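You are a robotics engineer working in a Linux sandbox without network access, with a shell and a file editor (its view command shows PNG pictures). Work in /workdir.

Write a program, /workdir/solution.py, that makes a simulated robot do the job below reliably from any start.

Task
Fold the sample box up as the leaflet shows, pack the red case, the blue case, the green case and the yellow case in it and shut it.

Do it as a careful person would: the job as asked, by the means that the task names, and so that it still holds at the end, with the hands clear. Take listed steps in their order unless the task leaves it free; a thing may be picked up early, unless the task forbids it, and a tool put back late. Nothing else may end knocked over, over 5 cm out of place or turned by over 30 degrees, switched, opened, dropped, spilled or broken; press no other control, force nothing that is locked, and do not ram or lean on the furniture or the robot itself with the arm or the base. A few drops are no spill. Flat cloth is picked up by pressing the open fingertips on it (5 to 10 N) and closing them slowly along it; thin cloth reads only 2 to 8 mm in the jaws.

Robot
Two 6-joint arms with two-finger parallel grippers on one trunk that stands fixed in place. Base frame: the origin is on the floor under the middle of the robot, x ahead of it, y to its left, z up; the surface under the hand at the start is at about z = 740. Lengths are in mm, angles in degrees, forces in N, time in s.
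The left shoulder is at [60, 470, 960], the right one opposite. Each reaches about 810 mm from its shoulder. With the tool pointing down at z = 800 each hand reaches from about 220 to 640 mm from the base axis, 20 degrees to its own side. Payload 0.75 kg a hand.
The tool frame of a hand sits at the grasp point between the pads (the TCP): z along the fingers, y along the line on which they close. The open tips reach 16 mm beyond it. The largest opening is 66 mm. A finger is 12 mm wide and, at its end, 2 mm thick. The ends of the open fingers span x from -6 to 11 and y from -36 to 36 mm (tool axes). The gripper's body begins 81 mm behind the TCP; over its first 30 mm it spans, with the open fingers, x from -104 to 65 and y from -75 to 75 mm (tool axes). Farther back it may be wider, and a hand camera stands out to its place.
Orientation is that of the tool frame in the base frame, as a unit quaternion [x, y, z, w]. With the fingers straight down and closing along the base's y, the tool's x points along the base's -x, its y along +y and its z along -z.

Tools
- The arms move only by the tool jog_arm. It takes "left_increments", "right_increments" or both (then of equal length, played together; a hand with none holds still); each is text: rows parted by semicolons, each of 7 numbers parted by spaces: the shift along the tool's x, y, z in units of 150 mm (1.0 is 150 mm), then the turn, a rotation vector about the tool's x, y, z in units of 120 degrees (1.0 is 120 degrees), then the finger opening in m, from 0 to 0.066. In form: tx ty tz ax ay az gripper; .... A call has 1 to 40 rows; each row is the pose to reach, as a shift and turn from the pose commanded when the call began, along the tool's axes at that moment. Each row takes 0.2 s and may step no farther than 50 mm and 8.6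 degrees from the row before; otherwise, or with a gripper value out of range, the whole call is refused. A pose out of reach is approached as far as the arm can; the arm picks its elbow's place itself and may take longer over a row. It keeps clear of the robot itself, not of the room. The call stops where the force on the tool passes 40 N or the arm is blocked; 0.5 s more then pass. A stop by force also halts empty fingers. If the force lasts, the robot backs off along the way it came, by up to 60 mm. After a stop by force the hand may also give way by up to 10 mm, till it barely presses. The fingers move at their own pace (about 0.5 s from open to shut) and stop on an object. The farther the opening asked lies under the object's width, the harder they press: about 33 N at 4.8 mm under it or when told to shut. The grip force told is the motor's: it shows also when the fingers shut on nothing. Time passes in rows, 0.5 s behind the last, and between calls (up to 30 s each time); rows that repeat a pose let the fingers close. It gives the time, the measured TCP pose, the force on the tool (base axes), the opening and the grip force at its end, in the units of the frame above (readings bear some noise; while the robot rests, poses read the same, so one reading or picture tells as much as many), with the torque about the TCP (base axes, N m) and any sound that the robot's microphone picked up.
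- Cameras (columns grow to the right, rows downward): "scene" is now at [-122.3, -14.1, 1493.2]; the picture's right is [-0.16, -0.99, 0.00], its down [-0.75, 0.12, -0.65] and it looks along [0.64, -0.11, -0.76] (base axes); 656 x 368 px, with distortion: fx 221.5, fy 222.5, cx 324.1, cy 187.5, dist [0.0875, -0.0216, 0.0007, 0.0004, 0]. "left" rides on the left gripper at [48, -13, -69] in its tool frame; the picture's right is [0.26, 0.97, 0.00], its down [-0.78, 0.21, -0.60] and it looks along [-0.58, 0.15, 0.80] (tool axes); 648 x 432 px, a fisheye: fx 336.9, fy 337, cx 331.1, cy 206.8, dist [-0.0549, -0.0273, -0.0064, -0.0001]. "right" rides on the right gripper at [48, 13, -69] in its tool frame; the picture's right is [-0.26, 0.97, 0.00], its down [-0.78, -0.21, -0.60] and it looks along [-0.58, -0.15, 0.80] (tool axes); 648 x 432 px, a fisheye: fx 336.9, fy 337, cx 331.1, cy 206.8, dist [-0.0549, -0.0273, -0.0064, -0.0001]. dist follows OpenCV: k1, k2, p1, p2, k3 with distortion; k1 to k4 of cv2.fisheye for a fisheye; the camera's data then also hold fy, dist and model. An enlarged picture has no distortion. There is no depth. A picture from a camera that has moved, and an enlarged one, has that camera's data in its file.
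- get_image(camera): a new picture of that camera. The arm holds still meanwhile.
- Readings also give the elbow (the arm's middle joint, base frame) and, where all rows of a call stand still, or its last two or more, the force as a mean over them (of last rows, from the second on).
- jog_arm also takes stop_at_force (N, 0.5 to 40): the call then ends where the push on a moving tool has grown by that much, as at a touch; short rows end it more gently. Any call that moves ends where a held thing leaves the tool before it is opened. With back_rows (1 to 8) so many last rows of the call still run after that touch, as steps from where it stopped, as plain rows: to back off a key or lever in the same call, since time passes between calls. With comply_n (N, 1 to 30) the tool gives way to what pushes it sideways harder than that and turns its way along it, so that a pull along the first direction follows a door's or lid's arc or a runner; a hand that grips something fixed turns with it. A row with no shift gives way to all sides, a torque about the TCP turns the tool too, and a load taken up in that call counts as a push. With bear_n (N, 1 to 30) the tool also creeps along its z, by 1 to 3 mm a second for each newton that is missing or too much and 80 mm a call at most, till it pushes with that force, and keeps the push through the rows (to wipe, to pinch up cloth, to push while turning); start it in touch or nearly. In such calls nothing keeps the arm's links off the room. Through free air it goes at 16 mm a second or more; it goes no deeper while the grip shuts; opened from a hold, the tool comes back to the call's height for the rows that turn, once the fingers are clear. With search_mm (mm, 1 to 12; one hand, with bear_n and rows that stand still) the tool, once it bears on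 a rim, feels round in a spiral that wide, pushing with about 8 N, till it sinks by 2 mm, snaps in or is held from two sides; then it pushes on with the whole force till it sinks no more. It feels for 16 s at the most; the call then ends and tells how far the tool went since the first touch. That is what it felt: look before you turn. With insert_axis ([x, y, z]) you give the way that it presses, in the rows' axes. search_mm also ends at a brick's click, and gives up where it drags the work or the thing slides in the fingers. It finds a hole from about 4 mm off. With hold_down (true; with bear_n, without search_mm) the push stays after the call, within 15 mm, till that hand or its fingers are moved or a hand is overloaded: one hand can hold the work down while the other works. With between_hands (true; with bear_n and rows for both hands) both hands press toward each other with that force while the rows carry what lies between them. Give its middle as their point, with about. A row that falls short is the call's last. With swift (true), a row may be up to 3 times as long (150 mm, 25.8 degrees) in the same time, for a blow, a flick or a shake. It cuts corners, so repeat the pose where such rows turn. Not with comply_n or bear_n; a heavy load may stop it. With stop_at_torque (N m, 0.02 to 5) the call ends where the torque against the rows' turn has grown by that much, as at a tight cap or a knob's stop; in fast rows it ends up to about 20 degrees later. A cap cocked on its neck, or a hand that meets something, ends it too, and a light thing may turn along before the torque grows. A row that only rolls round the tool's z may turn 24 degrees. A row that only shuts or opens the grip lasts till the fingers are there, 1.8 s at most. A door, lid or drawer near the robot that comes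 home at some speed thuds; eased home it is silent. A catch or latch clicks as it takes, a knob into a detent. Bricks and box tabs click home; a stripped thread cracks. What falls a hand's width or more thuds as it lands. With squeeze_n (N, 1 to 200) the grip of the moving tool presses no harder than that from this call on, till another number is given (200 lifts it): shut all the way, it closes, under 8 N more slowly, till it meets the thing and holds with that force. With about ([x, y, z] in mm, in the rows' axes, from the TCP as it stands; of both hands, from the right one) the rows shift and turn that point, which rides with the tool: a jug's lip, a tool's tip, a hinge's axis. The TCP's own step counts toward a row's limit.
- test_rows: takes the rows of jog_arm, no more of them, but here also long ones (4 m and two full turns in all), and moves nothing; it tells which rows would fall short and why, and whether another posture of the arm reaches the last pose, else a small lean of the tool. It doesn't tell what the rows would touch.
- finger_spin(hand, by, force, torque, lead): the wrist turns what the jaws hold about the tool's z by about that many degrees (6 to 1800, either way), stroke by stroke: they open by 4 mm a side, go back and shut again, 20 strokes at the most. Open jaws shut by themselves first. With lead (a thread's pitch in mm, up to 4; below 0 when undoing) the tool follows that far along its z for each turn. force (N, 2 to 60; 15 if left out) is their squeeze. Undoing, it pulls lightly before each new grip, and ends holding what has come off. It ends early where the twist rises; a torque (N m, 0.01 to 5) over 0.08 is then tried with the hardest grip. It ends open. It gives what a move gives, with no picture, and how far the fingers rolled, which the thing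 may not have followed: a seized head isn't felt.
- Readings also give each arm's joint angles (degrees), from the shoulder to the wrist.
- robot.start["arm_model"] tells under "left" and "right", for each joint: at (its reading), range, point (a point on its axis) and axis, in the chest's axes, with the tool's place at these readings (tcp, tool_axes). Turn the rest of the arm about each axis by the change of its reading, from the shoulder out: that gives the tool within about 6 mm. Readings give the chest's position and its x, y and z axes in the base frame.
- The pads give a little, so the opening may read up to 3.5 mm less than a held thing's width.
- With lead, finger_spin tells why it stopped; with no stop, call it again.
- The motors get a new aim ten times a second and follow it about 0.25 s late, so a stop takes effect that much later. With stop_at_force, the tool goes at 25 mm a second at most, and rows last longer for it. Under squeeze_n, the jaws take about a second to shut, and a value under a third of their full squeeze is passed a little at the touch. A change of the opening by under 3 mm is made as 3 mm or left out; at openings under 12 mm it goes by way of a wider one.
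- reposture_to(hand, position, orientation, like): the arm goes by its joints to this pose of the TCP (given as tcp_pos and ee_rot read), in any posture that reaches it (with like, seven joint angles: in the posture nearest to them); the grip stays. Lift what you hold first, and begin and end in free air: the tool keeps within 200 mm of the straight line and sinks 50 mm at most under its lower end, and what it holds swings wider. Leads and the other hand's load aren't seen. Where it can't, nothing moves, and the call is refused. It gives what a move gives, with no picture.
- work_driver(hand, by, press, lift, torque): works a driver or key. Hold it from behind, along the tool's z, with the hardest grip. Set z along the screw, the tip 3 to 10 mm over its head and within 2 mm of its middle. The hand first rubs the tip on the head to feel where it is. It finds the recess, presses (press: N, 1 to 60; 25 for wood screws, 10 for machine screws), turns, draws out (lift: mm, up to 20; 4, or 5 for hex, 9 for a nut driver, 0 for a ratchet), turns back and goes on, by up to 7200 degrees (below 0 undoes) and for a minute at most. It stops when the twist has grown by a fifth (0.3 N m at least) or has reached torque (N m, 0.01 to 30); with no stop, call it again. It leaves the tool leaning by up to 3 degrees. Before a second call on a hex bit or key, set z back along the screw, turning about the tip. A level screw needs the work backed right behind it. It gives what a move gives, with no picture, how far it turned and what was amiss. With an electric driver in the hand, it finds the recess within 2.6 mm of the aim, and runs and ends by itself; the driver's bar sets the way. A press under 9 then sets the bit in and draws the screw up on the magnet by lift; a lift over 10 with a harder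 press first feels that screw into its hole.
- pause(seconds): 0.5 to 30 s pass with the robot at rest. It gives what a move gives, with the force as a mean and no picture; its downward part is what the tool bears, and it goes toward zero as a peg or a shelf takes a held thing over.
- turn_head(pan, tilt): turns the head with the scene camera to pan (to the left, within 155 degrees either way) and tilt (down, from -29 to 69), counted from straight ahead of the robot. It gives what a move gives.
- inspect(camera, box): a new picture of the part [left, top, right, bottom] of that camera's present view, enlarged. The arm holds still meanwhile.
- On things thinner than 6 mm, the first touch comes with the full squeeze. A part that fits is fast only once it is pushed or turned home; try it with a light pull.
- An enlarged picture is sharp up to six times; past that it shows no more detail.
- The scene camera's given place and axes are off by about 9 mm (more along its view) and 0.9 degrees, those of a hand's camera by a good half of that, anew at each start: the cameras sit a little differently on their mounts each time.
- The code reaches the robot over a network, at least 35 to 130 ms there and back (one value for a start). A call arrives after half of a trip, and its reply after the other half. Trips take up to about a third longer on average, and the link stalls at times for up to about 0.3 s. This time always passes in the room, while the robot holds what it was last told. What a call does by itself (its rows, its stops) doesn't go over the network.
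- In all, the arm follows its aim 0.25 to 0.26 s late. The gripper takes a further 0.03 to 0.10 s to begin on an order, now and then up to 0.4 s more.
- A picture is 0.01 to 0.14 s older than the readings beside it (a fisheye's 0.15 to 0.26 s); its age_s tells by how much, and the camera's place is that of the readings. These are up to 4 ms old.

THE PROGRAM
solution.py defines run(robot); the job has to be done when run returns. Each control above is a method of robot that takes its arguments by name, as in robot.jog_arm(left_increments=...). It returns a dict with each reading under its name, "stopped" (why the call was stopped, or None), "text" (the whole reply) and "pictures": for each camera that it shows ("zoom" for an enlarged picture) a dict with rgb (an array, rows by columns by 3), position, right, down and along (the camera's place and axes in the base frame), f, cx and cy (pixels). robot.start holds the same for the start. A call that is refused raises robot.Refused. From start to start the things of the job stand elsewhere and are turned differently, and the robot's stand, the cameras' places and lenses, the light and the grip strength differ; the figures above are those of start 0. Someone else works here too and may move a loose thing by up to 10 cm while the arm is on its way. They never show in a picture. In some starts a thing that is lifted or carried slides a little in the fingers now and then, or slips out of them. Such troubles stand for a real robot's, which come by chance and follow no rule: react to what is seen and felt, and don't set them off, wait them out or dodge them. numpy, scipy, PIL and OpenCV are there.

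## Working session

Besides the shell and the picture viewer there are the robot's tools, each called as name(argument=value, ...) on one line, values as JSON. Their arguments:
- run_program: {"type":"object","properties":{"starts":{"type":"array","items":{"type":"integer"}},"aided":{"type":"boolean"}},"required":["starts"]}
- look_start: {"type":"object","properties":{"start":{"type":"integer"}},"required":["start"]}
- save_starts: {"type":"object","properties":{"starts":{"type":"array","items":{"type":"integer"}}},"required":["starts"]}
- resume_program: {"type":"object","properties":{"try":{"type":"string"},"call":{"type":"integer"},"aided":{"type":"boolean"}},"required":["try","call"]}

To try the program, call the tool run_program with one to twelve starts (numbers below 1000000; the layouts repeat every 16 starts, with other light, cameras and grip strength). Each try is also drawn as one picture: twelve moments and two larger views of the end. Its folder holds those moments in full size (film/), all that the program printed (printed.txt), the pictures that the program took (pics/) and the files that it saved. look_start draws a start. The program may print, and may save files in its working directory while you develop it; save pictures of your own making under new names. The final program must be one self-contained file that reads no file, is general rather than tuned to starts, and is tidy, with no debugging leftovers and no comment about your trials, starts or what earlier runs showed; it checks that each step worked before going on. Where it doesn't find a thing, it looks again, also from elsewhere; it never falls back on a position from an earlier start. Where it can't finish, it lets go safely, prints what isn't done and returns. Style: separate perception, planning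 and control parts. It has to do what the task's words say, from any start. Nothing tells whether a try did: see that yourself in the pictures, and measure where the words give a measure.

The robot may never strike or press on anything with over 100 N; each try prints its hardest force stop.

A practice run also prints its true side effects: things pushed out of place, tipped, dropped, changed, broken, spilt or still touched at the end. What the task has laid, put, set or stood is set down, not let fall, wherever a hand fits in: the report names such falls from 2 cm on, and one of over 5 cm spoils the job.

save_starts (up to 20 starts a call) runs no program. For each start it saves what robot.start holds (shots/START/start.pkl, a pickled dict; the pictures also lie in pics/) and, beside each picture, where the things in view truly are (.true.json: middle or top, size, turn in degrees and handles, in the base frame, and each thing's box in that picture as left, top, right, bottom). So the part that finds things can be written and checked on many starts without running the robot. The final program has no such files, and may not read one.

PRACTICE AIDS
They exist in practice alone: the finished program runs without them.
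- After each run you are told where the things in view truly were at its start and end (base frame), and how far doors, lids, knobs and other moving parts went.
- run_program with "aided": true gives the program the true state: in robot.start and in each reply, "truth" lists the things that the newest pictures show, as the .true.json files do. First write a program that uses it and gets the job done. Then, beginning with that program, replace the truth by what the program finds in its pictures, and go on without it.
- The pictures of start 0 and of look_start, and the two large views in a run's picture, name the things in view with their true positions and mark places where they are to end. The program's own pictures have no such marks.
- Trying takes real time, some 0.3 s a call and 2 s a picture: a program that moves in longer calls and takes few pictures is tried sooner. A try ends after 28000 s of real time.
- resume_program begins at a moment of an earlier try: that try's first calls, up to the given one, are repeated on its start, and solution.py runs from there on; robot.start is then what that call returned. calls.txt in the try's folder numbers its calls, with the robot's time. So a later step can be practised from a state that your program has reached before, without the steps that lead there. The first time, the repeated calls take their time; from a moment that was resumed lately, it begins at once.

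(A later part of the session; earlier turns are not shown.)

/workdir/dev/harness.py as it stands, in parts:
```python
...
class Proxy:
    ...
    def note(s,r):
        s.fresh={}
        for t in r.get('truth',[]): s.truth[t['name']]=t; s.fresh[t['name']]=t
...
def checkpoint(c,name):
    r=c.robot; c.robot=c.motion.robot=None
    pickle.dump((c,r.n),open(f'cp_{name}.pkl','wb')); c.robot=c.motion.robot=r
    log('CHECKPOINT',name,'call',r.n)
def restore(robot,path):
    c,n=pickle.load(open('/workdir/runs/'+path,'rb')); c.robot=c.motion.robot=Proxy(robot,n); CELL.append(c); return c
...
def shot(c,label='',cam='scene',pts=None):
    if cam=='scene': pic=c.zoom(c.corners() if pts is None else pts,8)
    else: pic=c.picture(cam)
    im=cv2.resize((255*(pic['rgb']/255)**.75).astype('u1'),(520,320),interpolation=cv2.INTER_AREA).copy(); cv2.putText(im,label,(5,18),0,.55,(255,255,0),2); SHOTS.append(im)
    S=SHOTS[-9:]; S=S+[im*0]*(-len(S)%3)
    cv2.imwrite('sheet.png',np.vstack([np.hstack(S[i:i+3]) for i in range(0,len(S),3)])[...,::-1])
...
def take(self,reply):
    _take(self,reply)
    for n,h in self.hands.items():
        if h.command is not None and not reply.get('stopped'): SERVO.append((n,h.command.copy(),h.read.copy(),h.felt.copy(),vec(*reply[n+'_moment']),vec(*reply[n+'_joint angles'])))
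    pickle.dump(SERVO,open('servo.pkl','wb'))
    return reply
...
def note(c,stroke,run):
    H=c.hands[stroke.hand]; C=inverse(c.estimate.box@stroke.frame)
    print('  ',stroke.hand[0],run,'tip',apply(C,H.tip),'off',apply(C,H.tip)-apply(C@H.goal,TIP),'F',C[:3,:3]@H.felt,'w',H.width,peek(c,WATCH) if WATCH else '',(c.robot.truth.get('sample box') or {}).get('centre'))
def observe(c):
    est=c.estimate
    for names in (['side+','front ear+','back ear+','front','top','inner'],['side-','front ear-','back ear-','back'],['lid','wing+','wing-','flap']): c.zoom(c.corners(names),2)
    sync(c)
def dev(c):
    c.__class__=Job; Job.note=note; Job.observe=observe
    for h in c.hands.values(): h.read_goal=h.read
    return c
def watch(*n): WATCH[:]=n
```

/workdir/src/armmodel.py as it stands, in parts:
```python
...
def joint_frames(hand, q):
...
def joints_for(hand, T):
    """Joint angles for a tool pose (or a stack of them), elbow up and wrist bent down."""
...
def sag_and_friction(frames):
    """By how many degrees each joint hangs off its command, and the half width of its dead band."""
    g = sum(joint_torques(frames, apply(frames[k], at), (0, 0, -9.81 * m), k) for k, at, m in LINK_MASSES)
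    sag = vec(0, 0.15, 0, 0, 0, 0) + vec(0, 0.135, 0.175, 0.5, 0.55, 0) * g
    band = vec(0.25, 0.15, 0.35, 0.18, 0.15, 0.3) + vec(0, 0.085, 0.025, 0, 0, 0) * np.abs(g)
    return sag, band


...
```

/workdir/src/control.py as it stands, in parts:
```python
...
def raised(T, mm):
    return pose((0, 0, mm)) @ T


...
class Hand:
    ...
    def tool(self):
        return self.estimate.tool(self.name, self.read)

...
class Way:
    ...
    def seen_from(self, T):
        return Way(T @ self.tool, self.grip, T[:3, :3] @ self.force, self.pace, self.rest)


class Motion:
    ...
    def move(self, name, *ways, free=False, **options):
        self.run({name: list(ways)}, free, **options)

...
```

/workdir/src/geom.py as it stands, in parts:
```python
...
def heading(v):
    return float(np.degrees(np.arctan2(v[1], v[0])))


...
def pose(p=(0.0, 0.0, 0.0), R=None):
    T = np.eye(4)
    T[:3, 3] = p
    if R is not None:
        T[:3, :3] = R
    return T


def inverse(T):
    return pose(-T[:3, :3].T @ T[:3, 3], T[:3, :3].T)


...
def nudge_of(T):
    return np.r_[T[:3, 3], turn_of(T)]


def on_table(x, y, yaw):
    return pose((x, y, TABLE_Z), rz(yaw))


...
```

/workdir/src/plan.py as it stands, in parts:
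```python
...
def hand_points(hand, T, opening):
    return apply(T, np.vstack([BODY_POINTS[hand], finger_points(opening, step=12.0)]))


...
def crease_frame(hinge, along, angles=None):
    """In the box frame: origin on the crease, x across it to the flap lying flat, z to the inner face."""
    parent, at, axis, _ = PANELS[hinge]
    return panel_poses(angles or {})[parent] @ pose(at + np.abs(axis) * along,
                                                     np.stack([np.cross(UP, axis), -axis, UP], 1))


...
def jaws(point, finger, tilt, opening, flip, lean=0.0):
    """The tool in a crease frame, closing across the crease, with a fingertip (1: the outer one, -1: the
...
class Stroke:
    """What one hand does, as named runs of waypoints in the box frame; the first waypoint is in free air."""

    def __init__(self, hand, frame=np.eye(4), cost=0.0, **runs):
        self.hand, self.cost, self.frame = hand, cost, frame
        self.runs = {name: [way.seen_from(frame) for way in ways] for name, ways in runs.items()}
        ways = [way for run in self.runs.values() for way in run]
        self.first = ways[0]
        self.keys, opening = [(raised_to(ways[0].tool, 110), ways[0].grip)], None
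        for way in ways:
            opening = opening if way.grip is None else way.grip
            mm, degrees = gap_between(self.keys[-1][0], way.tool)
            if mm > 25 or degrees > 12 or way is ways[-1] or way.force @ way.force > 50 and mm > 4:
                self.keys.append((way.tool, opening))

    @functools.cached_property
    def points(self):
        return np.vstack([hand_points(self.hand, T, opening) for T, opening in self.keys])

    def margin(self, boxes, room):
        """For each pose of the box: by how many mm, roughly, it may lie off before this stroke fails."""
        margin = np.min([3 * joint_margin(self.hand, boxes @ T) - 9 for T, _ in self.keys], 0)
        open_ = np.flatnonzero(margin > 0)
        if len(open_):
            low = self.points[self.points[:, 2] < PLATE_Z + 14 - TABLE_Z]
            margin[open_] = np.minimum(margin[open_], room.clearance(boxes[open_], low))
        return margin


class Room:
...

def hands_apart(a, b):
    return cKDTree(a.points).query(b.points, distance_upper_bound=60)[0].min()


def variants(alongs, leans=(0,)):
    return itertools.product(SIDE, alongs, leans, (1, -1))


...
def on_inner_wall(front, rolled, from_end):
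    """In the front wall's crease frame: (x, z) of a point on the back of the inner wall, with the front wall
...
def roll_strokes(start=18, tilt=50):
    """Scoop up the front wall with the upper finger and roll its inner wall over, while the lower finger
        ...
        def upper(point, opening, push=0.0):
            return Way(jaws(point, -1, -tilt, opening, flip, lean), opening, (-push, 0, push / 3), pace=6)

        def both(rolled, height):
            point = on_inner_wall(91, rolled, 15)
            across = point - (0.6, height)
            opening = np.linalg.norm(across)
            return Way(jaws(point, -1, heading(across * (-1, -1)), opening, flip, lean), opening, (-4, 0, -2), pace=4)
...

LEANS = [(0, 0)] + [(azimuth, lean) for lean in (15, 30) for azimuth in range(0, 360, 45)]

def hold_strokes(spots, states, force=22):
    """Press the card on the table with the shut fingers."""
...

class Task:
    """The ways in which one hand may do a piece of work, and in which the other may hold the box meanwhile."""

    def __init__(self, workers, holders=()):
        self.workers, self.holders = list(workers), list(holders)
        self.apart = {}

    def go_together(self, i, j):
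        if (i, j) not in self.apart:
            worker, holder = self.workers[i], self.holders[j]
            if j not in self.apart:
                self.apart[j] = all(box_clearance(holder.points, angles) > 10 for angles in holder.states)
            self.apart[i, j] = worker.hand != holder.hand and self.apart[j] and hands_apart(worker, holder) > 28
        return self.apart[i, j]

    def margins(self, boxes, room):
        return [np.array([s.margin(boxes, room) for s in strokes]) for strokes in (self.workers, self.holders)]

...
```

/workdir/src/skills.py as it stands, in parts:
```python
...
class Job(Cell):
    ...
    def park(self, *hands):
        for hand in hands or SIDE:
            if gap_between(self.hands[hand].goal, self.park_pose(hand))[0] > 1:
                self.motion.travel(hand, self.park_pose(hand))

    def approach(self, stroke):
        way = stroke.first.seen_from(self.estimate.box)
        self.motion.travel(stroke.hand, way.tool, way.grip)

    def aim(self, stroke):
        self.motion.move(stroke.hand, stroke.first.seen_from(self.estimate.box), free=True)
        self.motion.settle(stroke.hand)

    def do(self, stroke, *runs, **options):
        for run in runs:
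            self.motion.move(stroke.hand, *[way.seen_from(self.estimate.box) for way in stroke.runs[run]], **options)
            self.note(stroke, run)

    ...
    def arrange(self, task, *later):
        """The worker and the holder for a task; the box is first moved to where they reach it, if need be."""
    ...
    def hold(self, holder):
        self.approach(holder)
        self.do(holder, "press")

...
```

View /workdir/runs/032_start10/sheet.png

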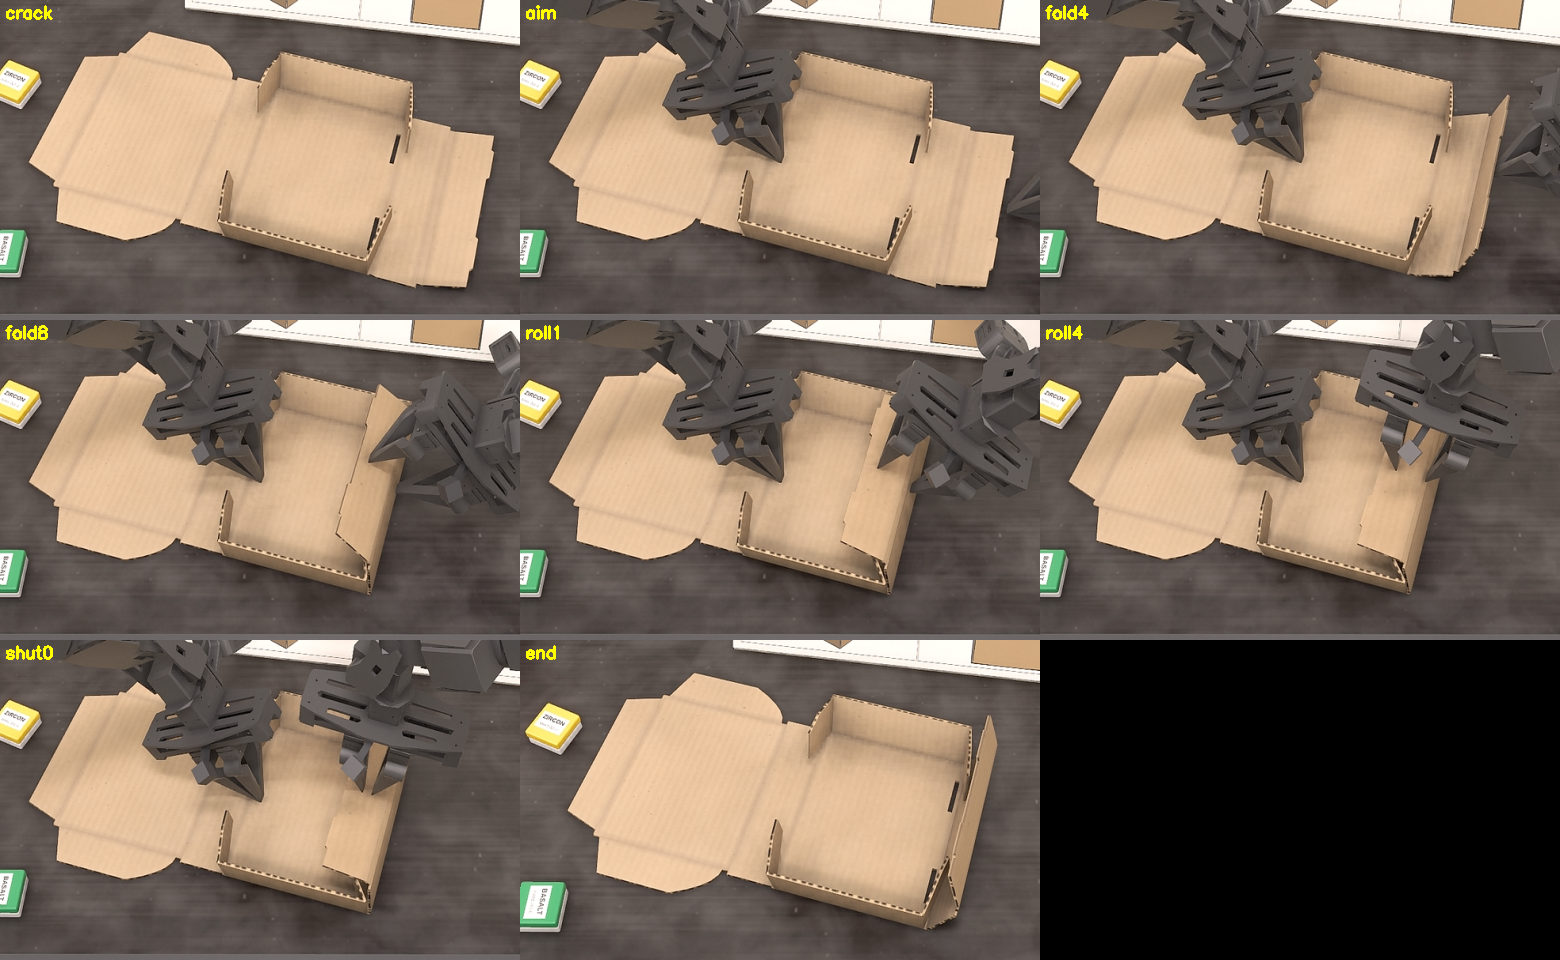

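```bash
cd /workdir; python - <<'E'
s=open('src/plan.py').read()
a=s.index('        def both(rolled, height):'); b=s.index('LEANS = [')
s=s[:a]+'''        def both(front, rolled, height):
            point = on_inner_wall(front, rolled, 15)
            across = point - (ry(-front) @ (height, 0, -CARD / 2))[::2]
            opening = np.linalg.norm(across)
            return Way(jaws(point, -1, heading(-across), opening, flip, lean), opening, (-1, 0, -3), pace=4)
        end = on_inner_wall(0, start, 0)
        scoop = [upper(on_inner_wall(f, r, 0) - grip * ramp, 0, 1.5)
                 for f, r, grip in ((0, start, end[1] - 1), (8, start + 10, 13), (16, start + 20, 15), (30, start + 22, 16))]
        rise = [upper(on_inner_wall(f, r, 16), opening, 1.5)
                for f, r, opening in ((45, 40, 0), (58, 42, 15), (69, 46, 32), (76, 55, 46))]
        roll = [both(*state) for state in ((77, 70, 28), (77, 90, 28), (78, 105, 28), (80, 120, 27), (83, 135, 26),
                                           (86, 150, 24), (88, 165, 22))]
        home = both(90, 180, 18).tool
        yield Stroke(hand, crease_frame("front", along), cost=abs(lean),
                     hover=[upper((end[0] + 8, 11), 0)],
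                     fold=[upper((end[0] + 8, 1.5), 0)] + scoop + rise, roll=roll,
                     shut=[Way(home, 5, (-2, 0, -2), pace=4, rest=3)],
                     leave=[Way(home, 30, rest=1), Way(raised(home, 45), pace=12)])


'''+s[b:]
open('src/plan.py','w').write(s)
E
cat > solution.py <<'E'
import sys; sys.path.insert(0,'/workdir/dev')
from harness import *
@guarded
def run(robot):
    c=dev(restore(robot,'032_start10/cp_crack.pkl')); m=c.motion
    up={'side+':82,'side-':82,'front ear+':85,'front ear-':85,'back ear+':85,'back ear-':85}
    roll=Task(roll_strokes(),hold_strokes([(0,45),(0,60)],[up]))
    watch('front','top','inner','side+','side-')
    w,h=c.arrange(roll)
    c.park(); c.hold(h); c.approach(w); c.observe(); c.aim(w)
    checkpoint(c,'aim')
    for run in ('fold','roll','shut','leave'):
        for k,way in enumerate(w.runs[run]):
            m.move(w.hand,way.seen_from(c.estimate.box)); snd=[l for l in m.reply['text'].split('\n') if 'sound' in l.lower()]
            if run!='fold' or k>5: note(c,w,run+str(k)); 
            if snd: print(snd)
            if (run,k) in (('roll',1),('roll',3),('roll',5),('shut',0)): shot(c,run+str(k))
    c.park(w.hand); c.do(h,'leave'); c.park(); c.observe(); shot(c,'end')
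E
```

```text
(no output)
```

resume_program(try="032_start10", call=329, aided=true)

```text
start 10: the program ran to its end; ended at 542 s after 54 calls; force stops 0; side effects: none; picture: runs/033_start10/film.png
truly, at the start (base frame, mm): sample box middle [357.0, -25.0, 741.0], turned -8.0 degrees; red case middle [339.0, -344.0, 749.0], turned -161.0 degrees; sample box inside top [357.0, -24.0, 743.0], turned -8.0 degrees; blue case middle [377.0, -268.0, 749.0], turned 156.0 degrees; green case middle [276.0, 315.0, 749.0], turned 180.0 degrees; yellow case middle [474.0, 343.0, 749.0], turned -114.0 degrees; sample box inner wall middle [337.0, -174.0, 741.0], turned to 0.0 degrees (shut 90.0, open 0.0); sample box wall top middle [340.0, -149.0, 741.0], turned to -0.0 degrees (shut 90.0, open 0.0); sample box front wall middle [343.0, -124.0, 741.0], turned to -0.0 degrees (shut 90.0, open 0.0); sample box right front ear middle [456.0, -141.0, 741.0], turned to -0.0 degrees (shut 90.0, open 0.0); sample box lid middle [383.0, 166.0, 741.0], turned to 0.0 degrees (shut 90.0, open 0.0); sample box left front ear middle [230.0, -111.0, 741.0], turned to -0.0 degrees (shut 90.0, open 0.0); sample box right side middle [470.0, -41.0, 741.0], turned to 0.0 degrees (shut 90.0, open 0.0); sample box lid flap middle [395.0, 255.0, 741.0], turned to 0.0 degrees (shut 90.0, open 0.0); sample box left lid wing middle [280.0, 183.0, 741.0], turned to 0.0 degrees (shut 90.0, open 0.0); sample box back wall middle [370.0, 73.0, 741.0], turned to -0.0 degrees (shut 90.0, open 0.0)
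truly, at the end (base frame, mm): sample box middle [369.0, 4.0, 741.0], turned -15.0 degrees; red case middle [339.0, -344.0, 749.0], turned -161.0 degrees; sample box inside top [369.0, 5.0, 743.0], turned -15.0 degrees; blue case middle [377.0, -268.0, 749.0], turned 156.0 degrees; green case middle [276.0, 315.0, 749.0], turned 180.0 degrees; yellow case middle [474.0, 343.0, 749.0], turned -114.0 degrees; sample box left lid wing middle [320.0, 221.0, 742.0], turned to 0.1 degrees (shut 90.0, open 0.0); sample box lid flap middle [444.0, 277.0, 742.0], turned to 0.0 degrees (shut 90.0, open 0.0); sample box lid middle [420.0, 190.0, 742.0], turned to -0.0 degrees (shut 90.0, open 0.0); sample box inner wall middle [343.0, -89.0, 809.0], turned to 17.7 degrees (shut 90.0, open 0.0); sample box left back ear middle [315.0, 99.0, 772.0], turned to 80.2 degrees (shut 90.0, open 0.0); sample box wall top middle [342.0, -92.0, 784.0], turned to 21.1 degrees (shut 90.0, open 0.0); sample box front wall middle [345.0, -81.0, 761.0], turned to 60.4 degrees (shut 90.0, open 0.0); sample box back wall middle [395.0, 100.0, 742.0], turned to 0.0 degrees (shut 90.0, open 0.0); sample box right front ear middle [419.0, -87.0, 773.0], turned to 88.1 degrees (shut 90.0, open 0.0); sample box right lid wing middle [521.0, 165.0, 742.0], turned to 0.2 degrees (shut 90.0, open 0.0)
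truly, parts that move: sample box inner wall turns from 90 (shut) to 0 (open) degrees: 0 at the start, 0 to 39.5 on the way, 17.7 at the end; sample box wall top turns from 90 (shut) to 0 (open) degrees: -0 at the start, -0 to 41.5 on the way, 21.1 at the end; sample box front wall turns from 90 (shut) to 0 (open) degrees: -0 at the start, -0.2 to 105.5 on the way, 60.4 at the end; sample box right front ear turns from 90 (shut) to 0 (open) degrees: -0 at the start, -0 to 149.5 on the way, 88.1 at the end; sample box lid turns from 90 (shut) to 0 (open) degrees: 0 at the start, -0.2 to 0 on the way, -0 at the end; sample box left front ear turns from 90 (shut) to 0 (open) degrees: -0 at the start, -0 to 150.4 on the way, 88.6 at the end; sample box right side turns from 90 (shut) to 0 (open) degrees: 0 at the start, 0 to 74.7 on the way, 69.1 at the end; sample box lid flap turns from 90 (shut) to 0 (open) degrees: 0 at the start, 0 to 0 on the way, 0 at the end
```

```bash
cd /workdir; cat $(ls -d runs/*/ | tail -1)out.txt
```

```text
   l press tip [-1.  62.6  2.4] off [-1.   2.6 -0.4] F [-1.7  1.2 19.7] w 0.0 {'front': None, 'top': None, 'inner': None, 'side+': 74.7, 'side-': 77.1} [369.0, 2.0, 741.0]
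sync  218 289 [372.8   2.3 -15.5] ([369.0, 2.0, 741.0], -16.0, 0) inner:15 side+:75 fe+:80 be+:80 side-:77 fe-:80 be-:80
CHECKPOINT aim call 338
   r fold6 tip [27.6  1.5 63.5] off [ 0.8  1.5 -1.5] F [ 4.  -0.7  0.7] w 14.4 {'front': 60.4, 'top': 9.5, 'inner': 28.1, 'side+': 74.7, 'side-': 76.9} [369.0, 2.0, 741.0]
   r fold7 tip [16.9  2.2 60.6] off [ 0.5  2.2 -0.1] F [ 3.4 -0.8  2.1] w 32.2 {'front': 73.5, 'top': 9.0, 'inner': 27.4, 'side+': 74.7, 'side-': None} [369.0, 2.0, 741.0]
   r fold8 tip [ 6.1  2.4 56.2] off [-2.   2.4  2.9] F [3.1 0.1 4.3] w 46.2 {'front': 84.8, 'top': 8.6, 'inner': 27.1, 'side+': 74.7, 'side-': None} [369.0, 2.0, 741.0]
   r roll0 tip [-2.2  1.6 46.3] off [ 1.2  1.6 -0.2] F [ 1.1 -0.1  5.6] w 46.4 {'front': 91.5, 'top': 9.4, 'inner': 27.1, 'side+': 74.7, 'side-': None} [369.0, 2.0, 741.0]
   r roll1 tip [-6.3  2.1 45.1] off [-0.4  2.1  3.1] F [ 4.7 -0.9  3.7] w 40.4 {'front': 97.8, 'top': 12.9, 'inner': 30.0, 'side+': 73.5, 'side-': None} [369.0, 2.0, 741.0]
   r roll2 tip [-10.7   2.3  46. ] off [-3.2  2.3  7.9] F [ 4.2 -0.7  4.8] w 37.6 {'front': 102.3, 'top': 14.6, 'inner': 32.7, 'side+': 71.9, 'side-': None} [369.0, 2.0, 741.0]
   r roll3 tip [-16.4   2.8  43.2] off [-7.8  2.8  9.6] F [ 5.  -0.6 14.2] w 32.8 {'front': 103.9, 'top': 32.0, 'inner': 36.1, 'side+': 69.2, 'side-': None} [369.0, 2.0, 741.0]
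   r roll4 tip [-19.5   3.3  45.7] off [-10.5   3.3  16.7] F [ 7.9 -2.5 18.2] w 26.8 {'front': 105.4, 'top': 36.0, 'inner': 32.7, 'side+': 68.0, 'side-': None} [369.0, 2.0, 741.0]
   r roll5 tip [-20.9   3.7  48.1] off [-12.6   3.7  23.4] F [ 7.3 -3.2 24.5] w 23.6 {'front': 105.5, 'top': 37.9, 'inner': 31.4, 'side+': 67.4, 'side-': None} [369.0, 2.0, 741.0]
   r roll6 tip [-24.2   3.7  49.2] off [-18.1   3.7  27.9] F [ 2.4 -0.8 24. ] w 16.0 {'front': 105.3, 'top': 39.1, 'inner': 31.3, 'side+': 67.2, 'side-': None} [369.0, 2.0, 741.0]
   r shut0 tip [-25.    3.1  50. ] off [-21.7   3.1  32. ] F [-6.8  1.1 15.5] w 4.2 {'front': 101.4, 'top': 41.3, 'inner': 31.6, 'side+': 67.1, 'side-': None} [369.0, 2.0, 741.0]
   r leave0 tip [-16.3   3.4  48.4] off [-12.9   3.4  30.4] F [ 2.3 -2.3 18.2] w 29.6 {'front': 105.1, 'top': 41.5, 'inner': 27.7, 'side+': 70.0, 'side-': None} [370.0, 2.0, 741.0]
   r leave1 tip [-2.   3.  63.9] off [1.3 3.  0.9] F [ 2.1  0.8 -0.6] w 30.0 {'front': 93.0, 'top': 24.3, 'inner': 19.8, 'side+': 69.0, 'side-': None} [370.0, 2.0, 741.0]
   l leave tip [-0.5 64.5 15.8] off [-0.5  4.5 -2. ] F [ 1.4  0.8 -1.3] w 0.4 {'front': 60.4, 'top': None, 'inner': None, 'side+': 69.1, 'side-': 67.5} [369.0, 4.0, 741.0]
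sync  232 319 [373.9   4.8 -14.9] ([369.0, 4.0, 741.0], -15.0, 0) front:60 top:21 inner:18 side+:69 fe+:88 be+:80 side-:68 fe-:89 be-:80
CHECKPOINT end call 383
```

```bash
cd /workdir; python - <<'E'
s=open('src/plan.py').read()
s=s.replace('''class Task:''','''def clamp_strokes(alongs, force=22):
    """Pinch a side at its foot so that it stands upright, and press the box on the table."""
    for side in ("side+", "side-"):
        for hand, along, lean, flip in variants(alongs, (0, 15, -15, 28, -28)):
            def at(x, z, opening):
                return jaws((x, z), -1, 3, opening, flip, lean)
            stroke = Stroke(hand, crease_frame(side, along), cost=abs(lean) / 3,
                            hover=[Way(at(-8, 52, 36), 36)],
                            reach=[Way(at(-8, 4, 36), pace=10)],
                            pinch=[Way(at(-CARD / 2, 4, CARD), 0, pace=4, rest=4)],
                            press=[Way(at(-CARD / 2, CARD / 2, CARD), force=(0, 0, -force), pace=4, rest=1)],
                            leave=[Way(at(-CARD / 2, 5, CARD), pace=4), Way(at(-8, 6, 20), 20, rest=1), Way(at(-8, 52, 20), pace=12)])
            stroke.states = ()
            yield stroke


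class Task:''')
s=s.replace("((45, 40, 0), (58, 42, 15), (69, 46, 32), (76, 55, 46))]","((45, 40, 0), (62, 38, 15), (78, 38, 32), (91, 42, 46))]")
s=s.replace('''((77, 70, 28), (77, 90, 28), (78, 105, 28), (80, 120, 27), (83, 135, 26),
                                           (86, 150, 24), (88, 165, 22))]''','''((91, 60, 28), (91, 75, 28), (90, 90, 28), (90, 105, 28), (90, 120, 27), (90, 135, 26),
                                           (90, 150, 24), (90, 165, 22))]''')
s=s.replace("point = on_inner_wall(front, rolled, 15)","point = on_inner_wall(front, rolled, 11)")
s=s.replace("upper(on_inner_wall(f, r, 16), opening, 1.5)","upper(on_inner_wall(f, r, 13), opening, 1.5)")
s=s.replace("opening, (-1, 0, -3), pace=4)","opening, (-2, 0, -6 * sin(rolled)), pace=4)")
open('src/plan.py','w').write(s)
E
cat > solution.py <<'E'
import sys; sys.path.insert(0,'/workdir/dev')
from harness import *
@guarded
def run(robot):
    c=dev(restore(robot,'032_start10/cp_crack.pkl')); m=c.motion
    roll=Task(roll_strokes(),clamp_strokes((15,30)))
    watch('front','top','inner','side+','side-')
    w,h=c.arrange(roll)
    print(h.hand,h.frame[:3,3],h.first.tool[:3,2])
    c.park(); c.approach(h); c.aim(h); c.do(h,'reach'); c.do(h,'pinch',squeeze_n=15); c.do(h,'press')
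    c.approach(w); c.observe(); c.aim(w); shot(c,'aim')
    checkpoint(c,'aim')
    for run in ('fold','roll','shut','leave'):
        for k,way in enumerate(w.runs[run]):
            m.move(w.hand,way.seen_from(c.estimate.box),squeeze_n=200); snd=[l for l in m.reply['text'].split('\n') if 'sound' in l.lower()]
            if run!='fold' or k>5: note(c,w,run+str(k)); 
            if snd: print(snd)
            if (run,k) in (('roll',1),('roll',3),('roll',5),('shut',0)): shot(c,run+str(k))
    c.park(w.hand); c.do(h,'leave'); c.park(); c.observe(); shot(c,'end')
E
```

```text
(no output)
```

resume_program(try="032_start10", call=329, aided=true)

```text
start 10: the program ran to its end; ended at 493 s after 0 calls; force stops 0; side effects: none; picture: runs/034_start10/film.png
truly, at the start (base frame, mm): sample box middle [357.0, -25.0, 741.0], turned -8.0 degrees; red case middle [339.0, -344.0, 749.0], turned -161.0 degrees; sample box inside top [357.0, -24.0, 743.0], turned -8.0 degrees; blue case middle [377.0, -268.0, 749.0], turned 156.0 degrees; green case middle [276.0, 315.0, 749.0], turned 180.0 degrees; yellow case middle [474.0, 343.0, 749.0], turned -114.0 degrees; sample box inner wall middle [337.0, -174.0, 741.0], turned to 0.0 degrees (shut 90.0, open 0.0); sample box wall top middle [340.0, -149.0, 741.0], turned to -0.0 degrees (shut 90.0, open 0.0); sample box front wall middle [343.0, -124.0, 741.0], turned to -0.0 degrees (shut 90.0, open 0.0); sample box right front ear middle [456.0, -141.0, 741.0], turned to -0.0 degrees (shut 90.0, open 0.0); sample box lid middle [383.0, 166.0, 741.0], turned to 0.0 degrees (shut 90.0, open 0.0); sample box left front ear middle [230.0, -111.0, 741.0], turned to -0.0 degrees (shut 90.0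, open 0.0); sample box right side middle [470.0, -41.0, 741.0], turned to 0.0 degrees (shut 90.0, open 0.0); sample box lid flap middle [395.0, 255.0, 741.0], turned to 0.0 degrees (shut 90.0, open 0.0); sample box left lid wing middle [280.0, 183.0, 741.0], turned to 0.0 degrees (shut 90.0, open 0.0); sample box back wall middle [370.0, 73.0, 741.0], turned to -0.0 degrees (shut 90.0, open 0.0)
truly, at the end (base frame, mm): sample box middle [369.0, 2.0, 742.0], turned -16.0 degrees; red case middle [339.0, -344.0, 749.0], turned -161.0 degrees; sample box inside top [369.0, 3.0, 743.0], turned -16.0 degrees; blue case middle [377.0, -268.0, 749.0], turned 156.0 degrees; green case middle [276.0, 315.0, 749.0], turned 180.0 degrees; yellow case middle [474.0, 343.0, 749.0], turned -114.0 degrees; sample box left lid wing middle [321.0, 219.0, 742.0], turned to 0.1 degrees (shut 90.0, open 0.0); sample box lid flap middle [444.0, 274.0, 742.0], turned to 0.0 degrees (shut 90.0, open 0.0); sample box lid middle [420.0, 188.0, 741.0], turned to 0.0 degrees (shut 90.0, open 0.0); sample box inner wall middle [328.0, -143.0, 748.0], turned to 15.0 degrees (shut 90.0, open 0.0); sample box wall top middle [335.0, -119.0, 742.0], turned to 1.0 degrees (shut 90.0, open 0.0); sample box left back ear middle [320.0, 96.0, 769.0], turned to 80.3 degrees (shut 90.0, open 0.0); sample box front wall middle [342.0, -94.0, 742.0], turned to -0.0 degrees (shut 90.0, open 0.0); sample box right front ear middle [415.0, -92.0, 771.0], turned to 80.0 degrees (shut 90.0, open 0.0); sample box back wall middle [395.0, 97.0, 742.0], turned to 0.0 degrees (shut 90.0, open 0.0); sample box right lid wing middle [521.0, 163.0, 742.0], turned to 0.2 degrees (shut 90.0, open 0.0)
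truly, parts that move: sample box inner wall turns from 90 (shut) to 0 (open) degrees: 0 at the start, 0 to 15 on the way, 15 at the end; sample box wall top turns from 90 (shut) to 0 (open) degrees: -0 at the start, -0 to 1 on the way, 1 at the end; sample box front wall turns from 90 (shut) to 0 (open) degrees: -0 at the start, -0 to -0 on the way, -0 at the end; sample box right front ear turns from 90 (shut) to 0 (open) degrees: -0 at the start, -0 to 80 on the way, 80 at the end; sample box lid turns from 90 (shut) to 0 (open) degrees: 0 at the start, 0 to 0 on the way, 0 at the end; sample box left front ear turns from 90 (shut) to 0 (open) degrees: -0 at the start, -0 to -0 on the way, -0 at the end; sample box right side turns from 90 (shut) to 0 (open) degrees: 0 at the start, 0 to 0 on the way, 0 at the end; sample box lid flap turns from 90 (shut) to 0 (open) degrees: 0 at the start, 0 to 0 on the way, 0 at the end
```

```bash
cd /workdir; cat $(ls -d runs/*/ | tail -1)out.txt
```

```text
Traceback (most recent call last):
  File "/workdir/dev/harness.py", line 44, in run
    try: f(robot)
         ~^^^^^^^
  File "solution.py", line 8, in run
    w,h=c.arrange(roll)
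        ~~~~~~~~~^^^^^^
  File "/workdir/src/skills.py", line 49, in arrange
    raise Failed("no place for the box")
geom.Failed: no place for the box

CHECKPOINT end call 329
```

```bash
cd /workdir; python - <<'E'
s=open('src/plan.py').read()
s=s.replace('''def hands_apart(a, b):
    return cKDTree(a.points).query(b.points, distance_upper_bound=60)[0].min()''','''def hands_apart(worker, holder):
    held = hand_points(holder.hand, holder.runs["press"][-1].tool, 0)
    return worker.tree.query(held, distance_upper_bound=60)[0].min()''')
s=s.replace('''    def margin(self, boxes, room):''','''    @functools.cached_property
    def tree(self):
        return cKDTree(self.points)

    def margin(self, boxes, room):''')
open('src/plan.py','w').write(s)
E
python - <<'E'
import sys; sys.path.insert(0,'/workdir/src')
from skills import *
np.set_printoptions(precision=1,suppress=True,linewidth=150)
roll=Task(roll_strokes(),clamp_strokes((15,30,45)))
B=on_table(373,2,-15.5)[None]; M=roll.margins(B,Room())
for i,w in enumerate(roll.workers):
  if M[0][i,0]>4:
    print('W',w.hand,M[0][i,0],w.first.tool[:3,2],w.first.tool[:3,0])
    for j,h in enumerate(roll.holders):
        if M[1][j,0]>4 and h.hand!=w.hand and hands_apart(w,h)>22: print('   ',h.frame[:3,3],h.first.tool[:3,2],h.first.tool[:3,0],round(M[1][j,0]),round(min(99,hands_apart(w,h))))
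E
```

```text
W right 7.221612368977873 [ 0.   0.8 -0.6] [-1.  0.  0.]
```

```bash
cd /workdir; python - <<'E'
import sys; sys.path.insert(0,'/workdir/src')
from skills import *
np.set_printoptions(precision=1,suppress=True,linewidth=150)
roll=Task(roll_strokes(),clamp_strokes((15,30,45)))
B=on_table(373,2,-15.5)[None]; M=roll.margins(B,Room())
print(M[0].T)
for i,w in enumerate(roll.workers):
  if w.hand=='right' and w.cost==0:
    print('W',w.hand,M[0][i,0],w.first.tool[:3,2],w.first.tool[:3,0])
    for j,h in enumerate(roll.holders):
        if h.hand!=w.hand and h.first.tool[1,2]<-0.2 and h.frame[1,3]>20: print('   ',h.frame[:3,3],h.first.tool[:3,2],h.first.tool[:3,0],round(M[1][j,0]),round(min(99,hands_apart(w,h))))
E
```

```text
[[-58.4 -58.3 -59.9 -59.6 -65.4 -64.8  -2.3   7.2 -92.2 -85.7 -10.8 -14.1]]
W right -2.3325748219286595 [ 0.   0.8 -0.6] [1. 0. 0.]
    [91.5 30.   1.4] [ 0.1 -0.3 -1. ] [ 0.   1.  -0.3] -6 6
    [91.5 30.   1.4] [ 0.1 -0.3 -1. ] [-0.  -1.   0.3] -3 6
    [91.5 30.   1.4] [ 0.  -0.5 -0.9] [ 0.   0.9 -0.5] 8 8
    [91.5 30.   1.4] [ 0.  -0.5 -0.9] [-0.  -0.9  0.5] 9 8
    [91.5 45.   1.4] [ 0.1 -0.3 -1. ] [ 0.   1.  -0.3] 2 8
    [91.5 45.   1.4] [ 0.1 -0.3 -1. ] [-0.  -1.   0.3] 4 9
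    [91.5 45.   1.4] [ 0.  -0.5 -0.9] [ 0.   0.9 -0.5] 13 15
    [91.5 45.   1.4] [ 0.  -0.5 -0.9] [-0.  -0.9  0.5] 14 18
    [-91.5  30.    1.4] [-0.1 -0.3 -1. ] [ 0.  -1.   0.3] 35 4
    [-91.5  30.    1.4] [-0.1 -0.3 -1. ] [-0.   1.  -0.3] 35 3
    [-91.5  30.    1.4] [-0.  -0.5 -0.9] [ 0.  -0.9  0.5] 38 7
    [-91.5  30.    1.4] [-0.  -0.5 -0.9] [-0.   0.9 -0.5] 40 3
    [-91.5  45.    1.4] [-0.1 -0.3 -1. ] [ 0.  -1.   0.3] 39 7
    [-91.5  45.    1.4] [-0.1 -0.3 -1. ] [-0.   1.  -0.3] 39 3
    [-91.5  45.    1.4] [-0.  -0.5 -0.9] [ 0.  -0.9  0.5] 42 17
    [-91.5  45.    1.4] [-0.  -0.5 -0.9] [-0.   0.9 -0.5] 44 4
W right 7.221612368977873 [ 0.   0.8 -0.6] [-1.  0.  0.]
    [91.5 30.   1.4] [ 0.1 -0.3 -1. ] [ 0.   1.  -0.3] -6 3
    [91.5 30.   1.4] [ 0.1 -0.3 -1. ] [-0.  -1.   0.3] -3 4
    [91.5 30.   1.4] [ 0.  -0.5 -0.9] [ 0.   0.9 -0.5] 8 3
    [91.5 30.   1.4] [ 0.  -0.5 -0.9] [-0.  -0.9  0.5] 9 7
    [91.5 45.   1.4] [ 0.1 -0.3 -1. ] [ 0.   1.  -0.3] 2 3
    [91.5 45.   1.4] [ 0.1 -0.3 -1. ] [-0.  -1.   0.3] 4 7
    [91.5 45.   1.4] [ 0.  -0.5 -0.9] [ 0.   0.9 -0.5] 13 4
    [91.5 45.   1.4] [ 0.  -0.5 -0.9] [-0.  -0.9  0.5] 14 17
    [-91.5  30.    1.4] [-0.1 -0.3 -1. ] [ 0.  -1.   0.3] 35 6
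    [-91.5  30.    1.4] [-0.1 -0.3 -1. ] [-0.   1.  -0.3] 35 6
    [-91.5  30.    1.4] [-0.  -0.5 -0.9] [ 0.  -0.9  0.5] 38 8
    [-91.5  30.    1.4] [-0.  -0.5 -0.9] [-0.   0.9 -0.5] 40 8
    [-91.5  45.    1.4] [-0.1 -0.3 -1. ] [ 0.  -1.   0.3] 39 7
    [-91.5  45.    1.4] [-0.1 -0.3 -1. ] [-0.   1.  -0.3] 39 7
    [-91.5  45.    1.4] [-0.  -0.5 -0.9] [ 0.  -0.9  0.5] 42 18
    [-91.5  45.    1.4] [-0.  -0.5 -0.9] [-0.   0.9 -0.5] 44 6
```

```bash
cd /workdir; python - <<'E'
s=open('src/plan.py').read()
a=s.index('        def both(front, rolled, height):'); b=s.index('        end = on_inner_wall(0, start, 0)')
s=s[:a]+'''        def both(rolled, slope):
            point = on_inner_wall(90, rolled, 11)
            opening = (CARD / 2 - point[0]) / cos(slope)
            return Way(jaws(point, -1, -slope, opening, flip, lean), opening, (-2, 0, -6 * sin(rolled)), pace=4)
'''+s[b:]
a=s.index('        roll = [both('); b=s.index('        yield Stroke(hand, crease_frame("front"')
s=s[:a]+'''        roll = [both(*state) for state in ((60, 50), (75, 43), (90, 36), (105, 29), (120, 22), (135, 16), (150, 11), (165, 7))]
        home = both(180, 4).tool
'''+s[b:]
s=s.replace('''def clamp_strokes(alongs, force=22):''','''def clamp_strokes(force=22):''')
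s=s.replace('''        for hand, along, lean, flip in variants(alongs, (0, 15, -15, 28, -28)):
''','''        for hand, (along, away), flip in itertools.product(SIDE, ((45, 0), (34, 15), (18, 28)), (1, -1)):
            lean = -away if "+" in side else away

''')
open('src/plan.py','w').write(s)
E
python - <<'E'
import sys; sys.path.insert(0,'/workdir/src')
from skills import *
np.set_printoptions(precision=1,suppress=True,linewidth=150)
roll=Task(roll_strokes(),clamp_strokes())
B=on_table(373,2,-15.5)[None]; M=roll.margins(B,Room())
print(M[0].T)
for i,w in enumerate(roll.workers):
  if w.hand=='right' and w.cost==0:
    print('W',w.hand,M[0][i,0],w.first.tool[:3,2],w.first.tool[:3,0])
    for j,h in enumerate(roll.holders):
        if h.hand!=w.hand: print('   ',h.frame[:3,3],h.first.tool[:3,2],h.first.tool[:3,0],round(M[1][j,0]),round(min(99,hands_apart(w,h))))
E
```

```text
[[-58.4 -58.3 -59.9 -59.6 -65.4 -64.8 -36.7  16.9 -93.8 -87.  -32.7  58.3]]
W right -36.67132787887317 [ 0.   0.8 -0.6] [1. 0. 0.]
    [91.5 45.   1.4] [ 0.1  0.  -1. ] [0. 1. 0.] -44 17
    [91.5 45.   1.4] [ 0.1  0.  -1. ] [ 0. -1.  0.] -44 20
    [91.5 34.   1.4] [ 0.1 -0.3 -1. ] [ 0.   1.  -0.3] -4 24
    [91.5 34.   1.4] [ 0.1 -0.3 -1. ] [-0.  -1.   0.3] -1 39
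    [91.5 18.   1.4] [ 0.  -0.5 -0.9] [ 0.   0.9 -0.5] 4 24
    [91.5 18.   1.4] [ 0.  -0.5 -0.9] [-0.  -0.9  0.5] 5 46
    [-91.5  45.    1.4] [-0.1  0.  -1. ] [ 0. -1.  0.] 25 20
    [-91.5  45.    1.4] [-0.1  0.  -1. ] [0. 1. 0.] 24 2
    [-91.5  34.    1.4] [-0.1 -0.3 -1. ] [ 0.  -1.   0.3] 36 20
    [-91.5  34.    1.4] [-0.1 -0.3 -1. ] [-0.   1.  -0.3] 36 16
    [-91.5  18.    1.4] [-0.  -0.5 -0.9] [ 0.  -0.9  0.5] 34 23
    [-91.5  18.    1.4] [-0.  -0.5 -0.9] [-0.   0.9 -0.5] 37 20
W right 16.851136757695592 [ 0.   0.8 -0.6] [-1.  0.  0.]
    [91.5 45.   1.4] [ 0.1  0.  -1. ] [0. 1. 0.] -44 2
    [91.5 45.   1.4] [ 0.1  0.  -1. ] [ 0. -1.  0.] -44 20
    [91.5 34.   1.4] [ 0.1 -0.3 -1. ] [ 0.   1.  -0.3] -4 16
    [91.5 34.   1.4] [ 0.1 -0.3 -1. ] [-0.  -1.   0.3] -1 38
    [91.5 18.   1.4] [ 0.  -0.5 -0.9] [ 0.   0.9 -0.5] 4 20
    [91.5 18.   1.4] [ 0.  -0.5 -0.9] [-0.  -0.9  0.5] 5 46
    [-91.5  45.    1.4] [-0.1  0.  -1. ] [ 0. -1.  0.] 25 20
    [-91.5  45.    1.4] [-0.1  0.  -1. ] [0. 1. 0.] 24 7
    [-91.5  34.    1.4] [-0.1 -0.3 -1. ] [ 0.  -1.   0.3] 36 23
    [-91.5  34.    1.4] [-0.1 -0.3 -1. ] [-0.   1.  -0.3] 36 12
    [-91.5  18.    1.4] [-0.  -0.5 -0.9] [ 0.  -0.9  0.5] 34 25
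    [-91.5  18.    1.4] [-0.  -0.5 -0.9] [-0.   0.9 -0.5] 37 22
```

```bash
cd /workdir; sed -i 's/hands_apart(worker, holder) > 28/hands_apart(worker, holder) > 23/' src/plan.py; sed -i 's/clamp_strokes((15,30))/clamp_strokes()/' solution.py
```

```text
(no output)
```

resume_program(try="032_start10", call=329, aided=true)

```text
start 10: the program ran to its end; ended at 530 s after 38 calls; force stops 0; side effects: flat box is still touched; flat box front is still touched; flat box inner is still touched; flat box left side is still touched; picture: runs/035_start10/film.png
truly, at the start (base frame, mm): sample box middle [357.0, -25.0, 741.0], turned -8.0 degrees; red case middle [339.0, -344.0, 749.0], turned -161.0 degrees; sample box inside top [357.0, -24.0, 743.0], turned -8.0 degrees; blue case middle [377.0, -268.0, 749.0], turned 156.0 degrees; green case middle [276.0, 315.0, 749.0], turned 180.0 degrees; yellow case middle [474.0, 343.0, 749.0], turned -114.0 degrees; sample box inner wall middle [337.0, -174.0, 741.0], turned to 0.0 degrees (shut 90.0, open 0.0); sample box wall top middle [340.0, -149.0, 741.0], turned to -0.0 degrees (shut 90.0, open 0.0); sample box front wall middle [343.0, -124.0, 741.0], turned to -0.0 degrees (shut 90.0, open 0.0); sample box right front ear middle [456.0, -141.0, 741.0], turned to -0.0 degrees (shut 90.0, open 0.0); sample box lid middle [383.0, 166.0, 741.0], turned to 0.0 degrees (shut 90.0, open 0.0); sample box left front ear middle [230.0, -111.0, 741.0], turned to -0.0 degrees (shut 90.0, open 0.0); sample box right side middle [470.0, -41.0, 741.0], turned to 0.0 degrees (shut 90.0, open 0.0); sample box lid flap middle [395.0, 255.0, 741.0], turned to 0.0 degrees (shut 90.0, open 0.0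); sample box left lid wing middle [280.0, 183.0, 741.0], turned to 0.0 degrees (shut 90.0, open 0.0); sample box back wall middle [370.0, 73.0, 741.0], turned to -0.0 degrees (shut 90.0, open 0.0)
truly, at the end (base frame, mm): sample box middle [371.0, 3.0, 741.0], turned -14.0 degrees; red case middle [339.0, -344.0, 749.0], turned -161.0 degrees; sample box inside top [372.0, 5.0, 743.0], turned -14.0 degrees; blue case middle [377.0, -268.0, 749.0], turned 156.0 degrees; green case middle [276.0, 315.0, 749.0], turned 180.0 degrees; yellow case middle [474.0, 343.0, 749.0], turned -114.0 degrees; sample box wall top middle [353.0, -70.0, 790.0], turned to 14.3 degrees (shut 90.0, open 0.0); sample box inner wall middle [358.0, -48.0, 787.0], turned to 91.4 degrees (shut 90.0, open 0.0); sample box front wall middle [352.0, -71.0, 764.0], turned to 90.5 degrees (shut 90.0, open 0.0); sample box left back ear middle [327.0, 95.0, 763.0], turned to 80.2 degrees (shut 90.0, open 0.0); sample box left side middle [283.0, 26.0, 764.0], turned to 92.0 degrees (shut 90.0, open 0.0); sample box right front ear middle [419.0, -83.0, 769.0], turned to 91.6 degrees (shut 90.0, open 0.0); sample box left front ear middle [293.0, -52.0, 763.0], turned to 90.1 degrees (shut 90.0, open 0.0); sample box back wall middle [396.0, 100.0, 742.0], turned to 0.1 degrees (shut 90.0, open 0.0); sample box right side middle [464.0, -20.0, 764.0], turned to 80.2 degrees (shut 90.0, open 0.0); sample box left lid wing middle [318.0, 219.0, 742.0], turned to 0.1 degrees (shut 90.0, open 0.0)
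truly, parts that move: sample box inner wall turns from 90 (shut) to 0 (open) degrees: 0 at the start, 0 to 91.4 on the way, 91.4 at the end; sample box wall top turns from 90 (shut) to 0 (open) degrees: -0 at the start, -0 to 17 on the way, 14.3 at the end; sample box front wall turns from 90 (shut) to 0 (open) degrees: -0 at the start, -0.3 to 90.6 on the way, 90.5 at the end; sample box right front ear turns from 90 (shut) to 0 (open) degrees: -0 at the start, -0 to 94.5 on the way, 91.6 at the end; sample box lid turns from 90 (shut) to 0 (open) degrees: 0 at the start, 0 to 0 on the way, -0 at the end; sample box left front ear turns from 90 (shut) to 0 (open) degrees: -0 at the start, -0 to 90.1 on the way, 90.1 at the end; sample box right side turns from 90 (shut) to 0 (open) degrees: 0 at the start, 0 to 80.2 on the way, 80.2 at the end; sample box lid flap turns from 90 (shut) to 0 (open) degrees: 0 at the start, 0 to 0 on the way, 0 at the end
```

```bash
cd /workdir; cat $(ls -d runs/*/ | tail -1)out.txt
```

```text
left [-91.5  34.    1.4] [-0.1 -0.3 -1. ]
   l reach tip [11.  -0.1  6. ] off [ 1.1 -0.1 -0.2] F [-0.9 -0.6  1. ] w 36.2 {'front': -0.0, 'top': 1.0, 'inner': None, 'side+': 74.7, 'side-': 77.1} [369.0, 2.0, 742.0]
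   l pinch tip [-0.8 -2.3  5.1] off [-0.7 -2.3 -0.3] F [ 1.8 -1.   1. ] w 1.8 {'front': -0.3, 'top': 1.0, 'inner': None, 'side+': 74.7, 'side-': 92.1} [370.0, 2.0, 742.0]
   l press tip [-1.2 -2.   3.7] off [-1.2 -2.   0.9] F [ 0.6 -1.5 18.2] w 2.2 {'front': -0.0, 'top': 1.0, 'inner': None, 'side+': 74.7, 'side-': 92.0} [370.0, 2.0, 741.0]
sync  163 231 [373.8   2.1 -15.3] ([370.0, 2.0, 741.0], -15.0, 0) inner:15 side+:75 fe+:80 be+:80 side-:92 fe-:80 be-:80
CHECKPOINT aim call 347
   r fold6 tip [24.   1.4 69.3] off [ 0.6  1.4 -0.3] F [ 3.7 -0.5  1.2] w 14.8 {'front': 61.1, 'top': 9.7, 'inner': 28.2, 'side+': 74.7, 'side-': 92.0} [371.0, 3.0, 741.0]
   r fold7 tip [ 7.3  1.1 66.2] off [-0.1  1.1  0.9] F [ 3.1 -0.1  0.9] w 31.6 {'front': 77.0, 'top': 9.4, 'inner': 27.8, 'side+': 74.7, 'side-': 92.0} [371.0, 3.0, 741.0]
   r fold8 tip [-9.9  0.8 59.8] off [-2.6  0.8  3.9] F [ 2.8 -1.2  3.5] w 45.8 {'front': 90.5, 'top': 9.8, 'inner': 29.2, 'side+': 74.9, 'side-': 92.0} [371.0, 3.0, 741.0]
   r roll0 tip [-15.9   0.6  50.9] off [-1.8  0.6  1.7] F [ 2.9 -0.6  7.6] w 49.6 {'front': 90.6, 'top': 13.4, 'inner': 42.5, 'side+': 75.7, 'side-': 92.0} [371.0, 3.0, 741.0]
   r roll1 tip [-17.9   0.5  46.3] off [-1.8  0.5  2.9] F [ 3.2 -1.   4.3] w 49.2 {'front': 90.6, 'top': 17.0, 'inner': 52.0, 'side+': 76.6, 'side-': 92.0} [371.0, 3.0, 741.0]
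   r roll2 tip [-18.7   0.7  37.7] off [-1.5  0.7 -0. ] F [ 2.  -0.5  5.6] w 46.8 {'front': 90.6, 'top': 15.3, 'inner': 75.3, 'side+': 78.2, 'side-': 92.0} [371.0, 3.0, 741.0]
Traceback (most recent call last):
  File "/workdir/dev/harness.py", line 44, in run
    try: f(robot)
         ~^^^^^^^
  File "solution.py", line 15, in run
    m.move(w.hand,way.seen_from(c.estimate.box),squeeze_n=200); snd=[l for l in m.reply['text'].split('\n') if 'sound' in l.lower()]
    ~~~~~~^^^^^^^^^^^^^^^^^^^^^^^^^^^^^^^^^^^^^^^^^^^^^^^^^^^^
  File "/workdir/src/control.py", line 163, in move
    self.run({name: list(ways)}, free, **options)
    ~~~~~~~~^^^^^^^^^^^^^^^^^^^^^^^^^^^^^^^^^^^^^
  File "/workdir/src/control.py", line 136, in run
    self.play(poses, grips, options)
    ~~~~~~~~~^^^^^^^^^^^^^^^^^^^^^^^
  File "/workdir/src/control.py", line 160, in play
    raise Failed("an arm was stopped: " + reply["stopped"])
geom.Failed: an arm was stopped: stopped in row 3 (right hand): the held thing left the tool; the commanded pose is now the measured one

CHECKPOINT end call 367
```

```bash
cd /workdir; cat > solution.py <<'E'
import sys; sys.path.insert(0,'/workdir/dev')
from harness import *
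@guarded
def run(robot):
    c=dev(restore(robot,'035_start10/cp_end.pkl')); m=c.motion
    print(m.reply['text'][:1500]); print([k for k in m.reply])
    H=c.hands['right']; r0=H.read.copy()
    def show(l): print(l,nudge_of(inverse(r0)@H.read),(H.read-r0)[:3,3],H.felt,H.width,c.hands['left'].felt)
    m.take(c.robot.pause(seconds=1)); show('pause')
    print(c.robot.test_rows(right_increments='0 0 0 0 0 0 0.04')['text'])
    print(c.robot.test_rows(right_increments='0 0 -6 0 0 0 0.04')['text'])
    print(c.robot.test_rows(right_increments='0 0 3 0 0 0 0.04')['text'])
    m.take(c.robot.jog_arm(right_increments='0 0 0 0 0 0 0.044')); show('zero')
    m.take(c.robot.jog_arm(right_increments='0 0 -0.2 0 0 0 0.044;0 0 -0.4 0 0 0 0.044')); show('back')
    cmd=r0@pose((0,0,-60))
    q=joints_for('right',cmd); sag,band=sag_and_friction(joint_frames('right',q))
    np.set_printoptions(precision=2)
    print('read-cmd',joints_for('right',H.read)-q,'sag',sag,'band',band,'moved',q-joints_for('right',r0),H.trim)
E
```

```text
(no output)
```

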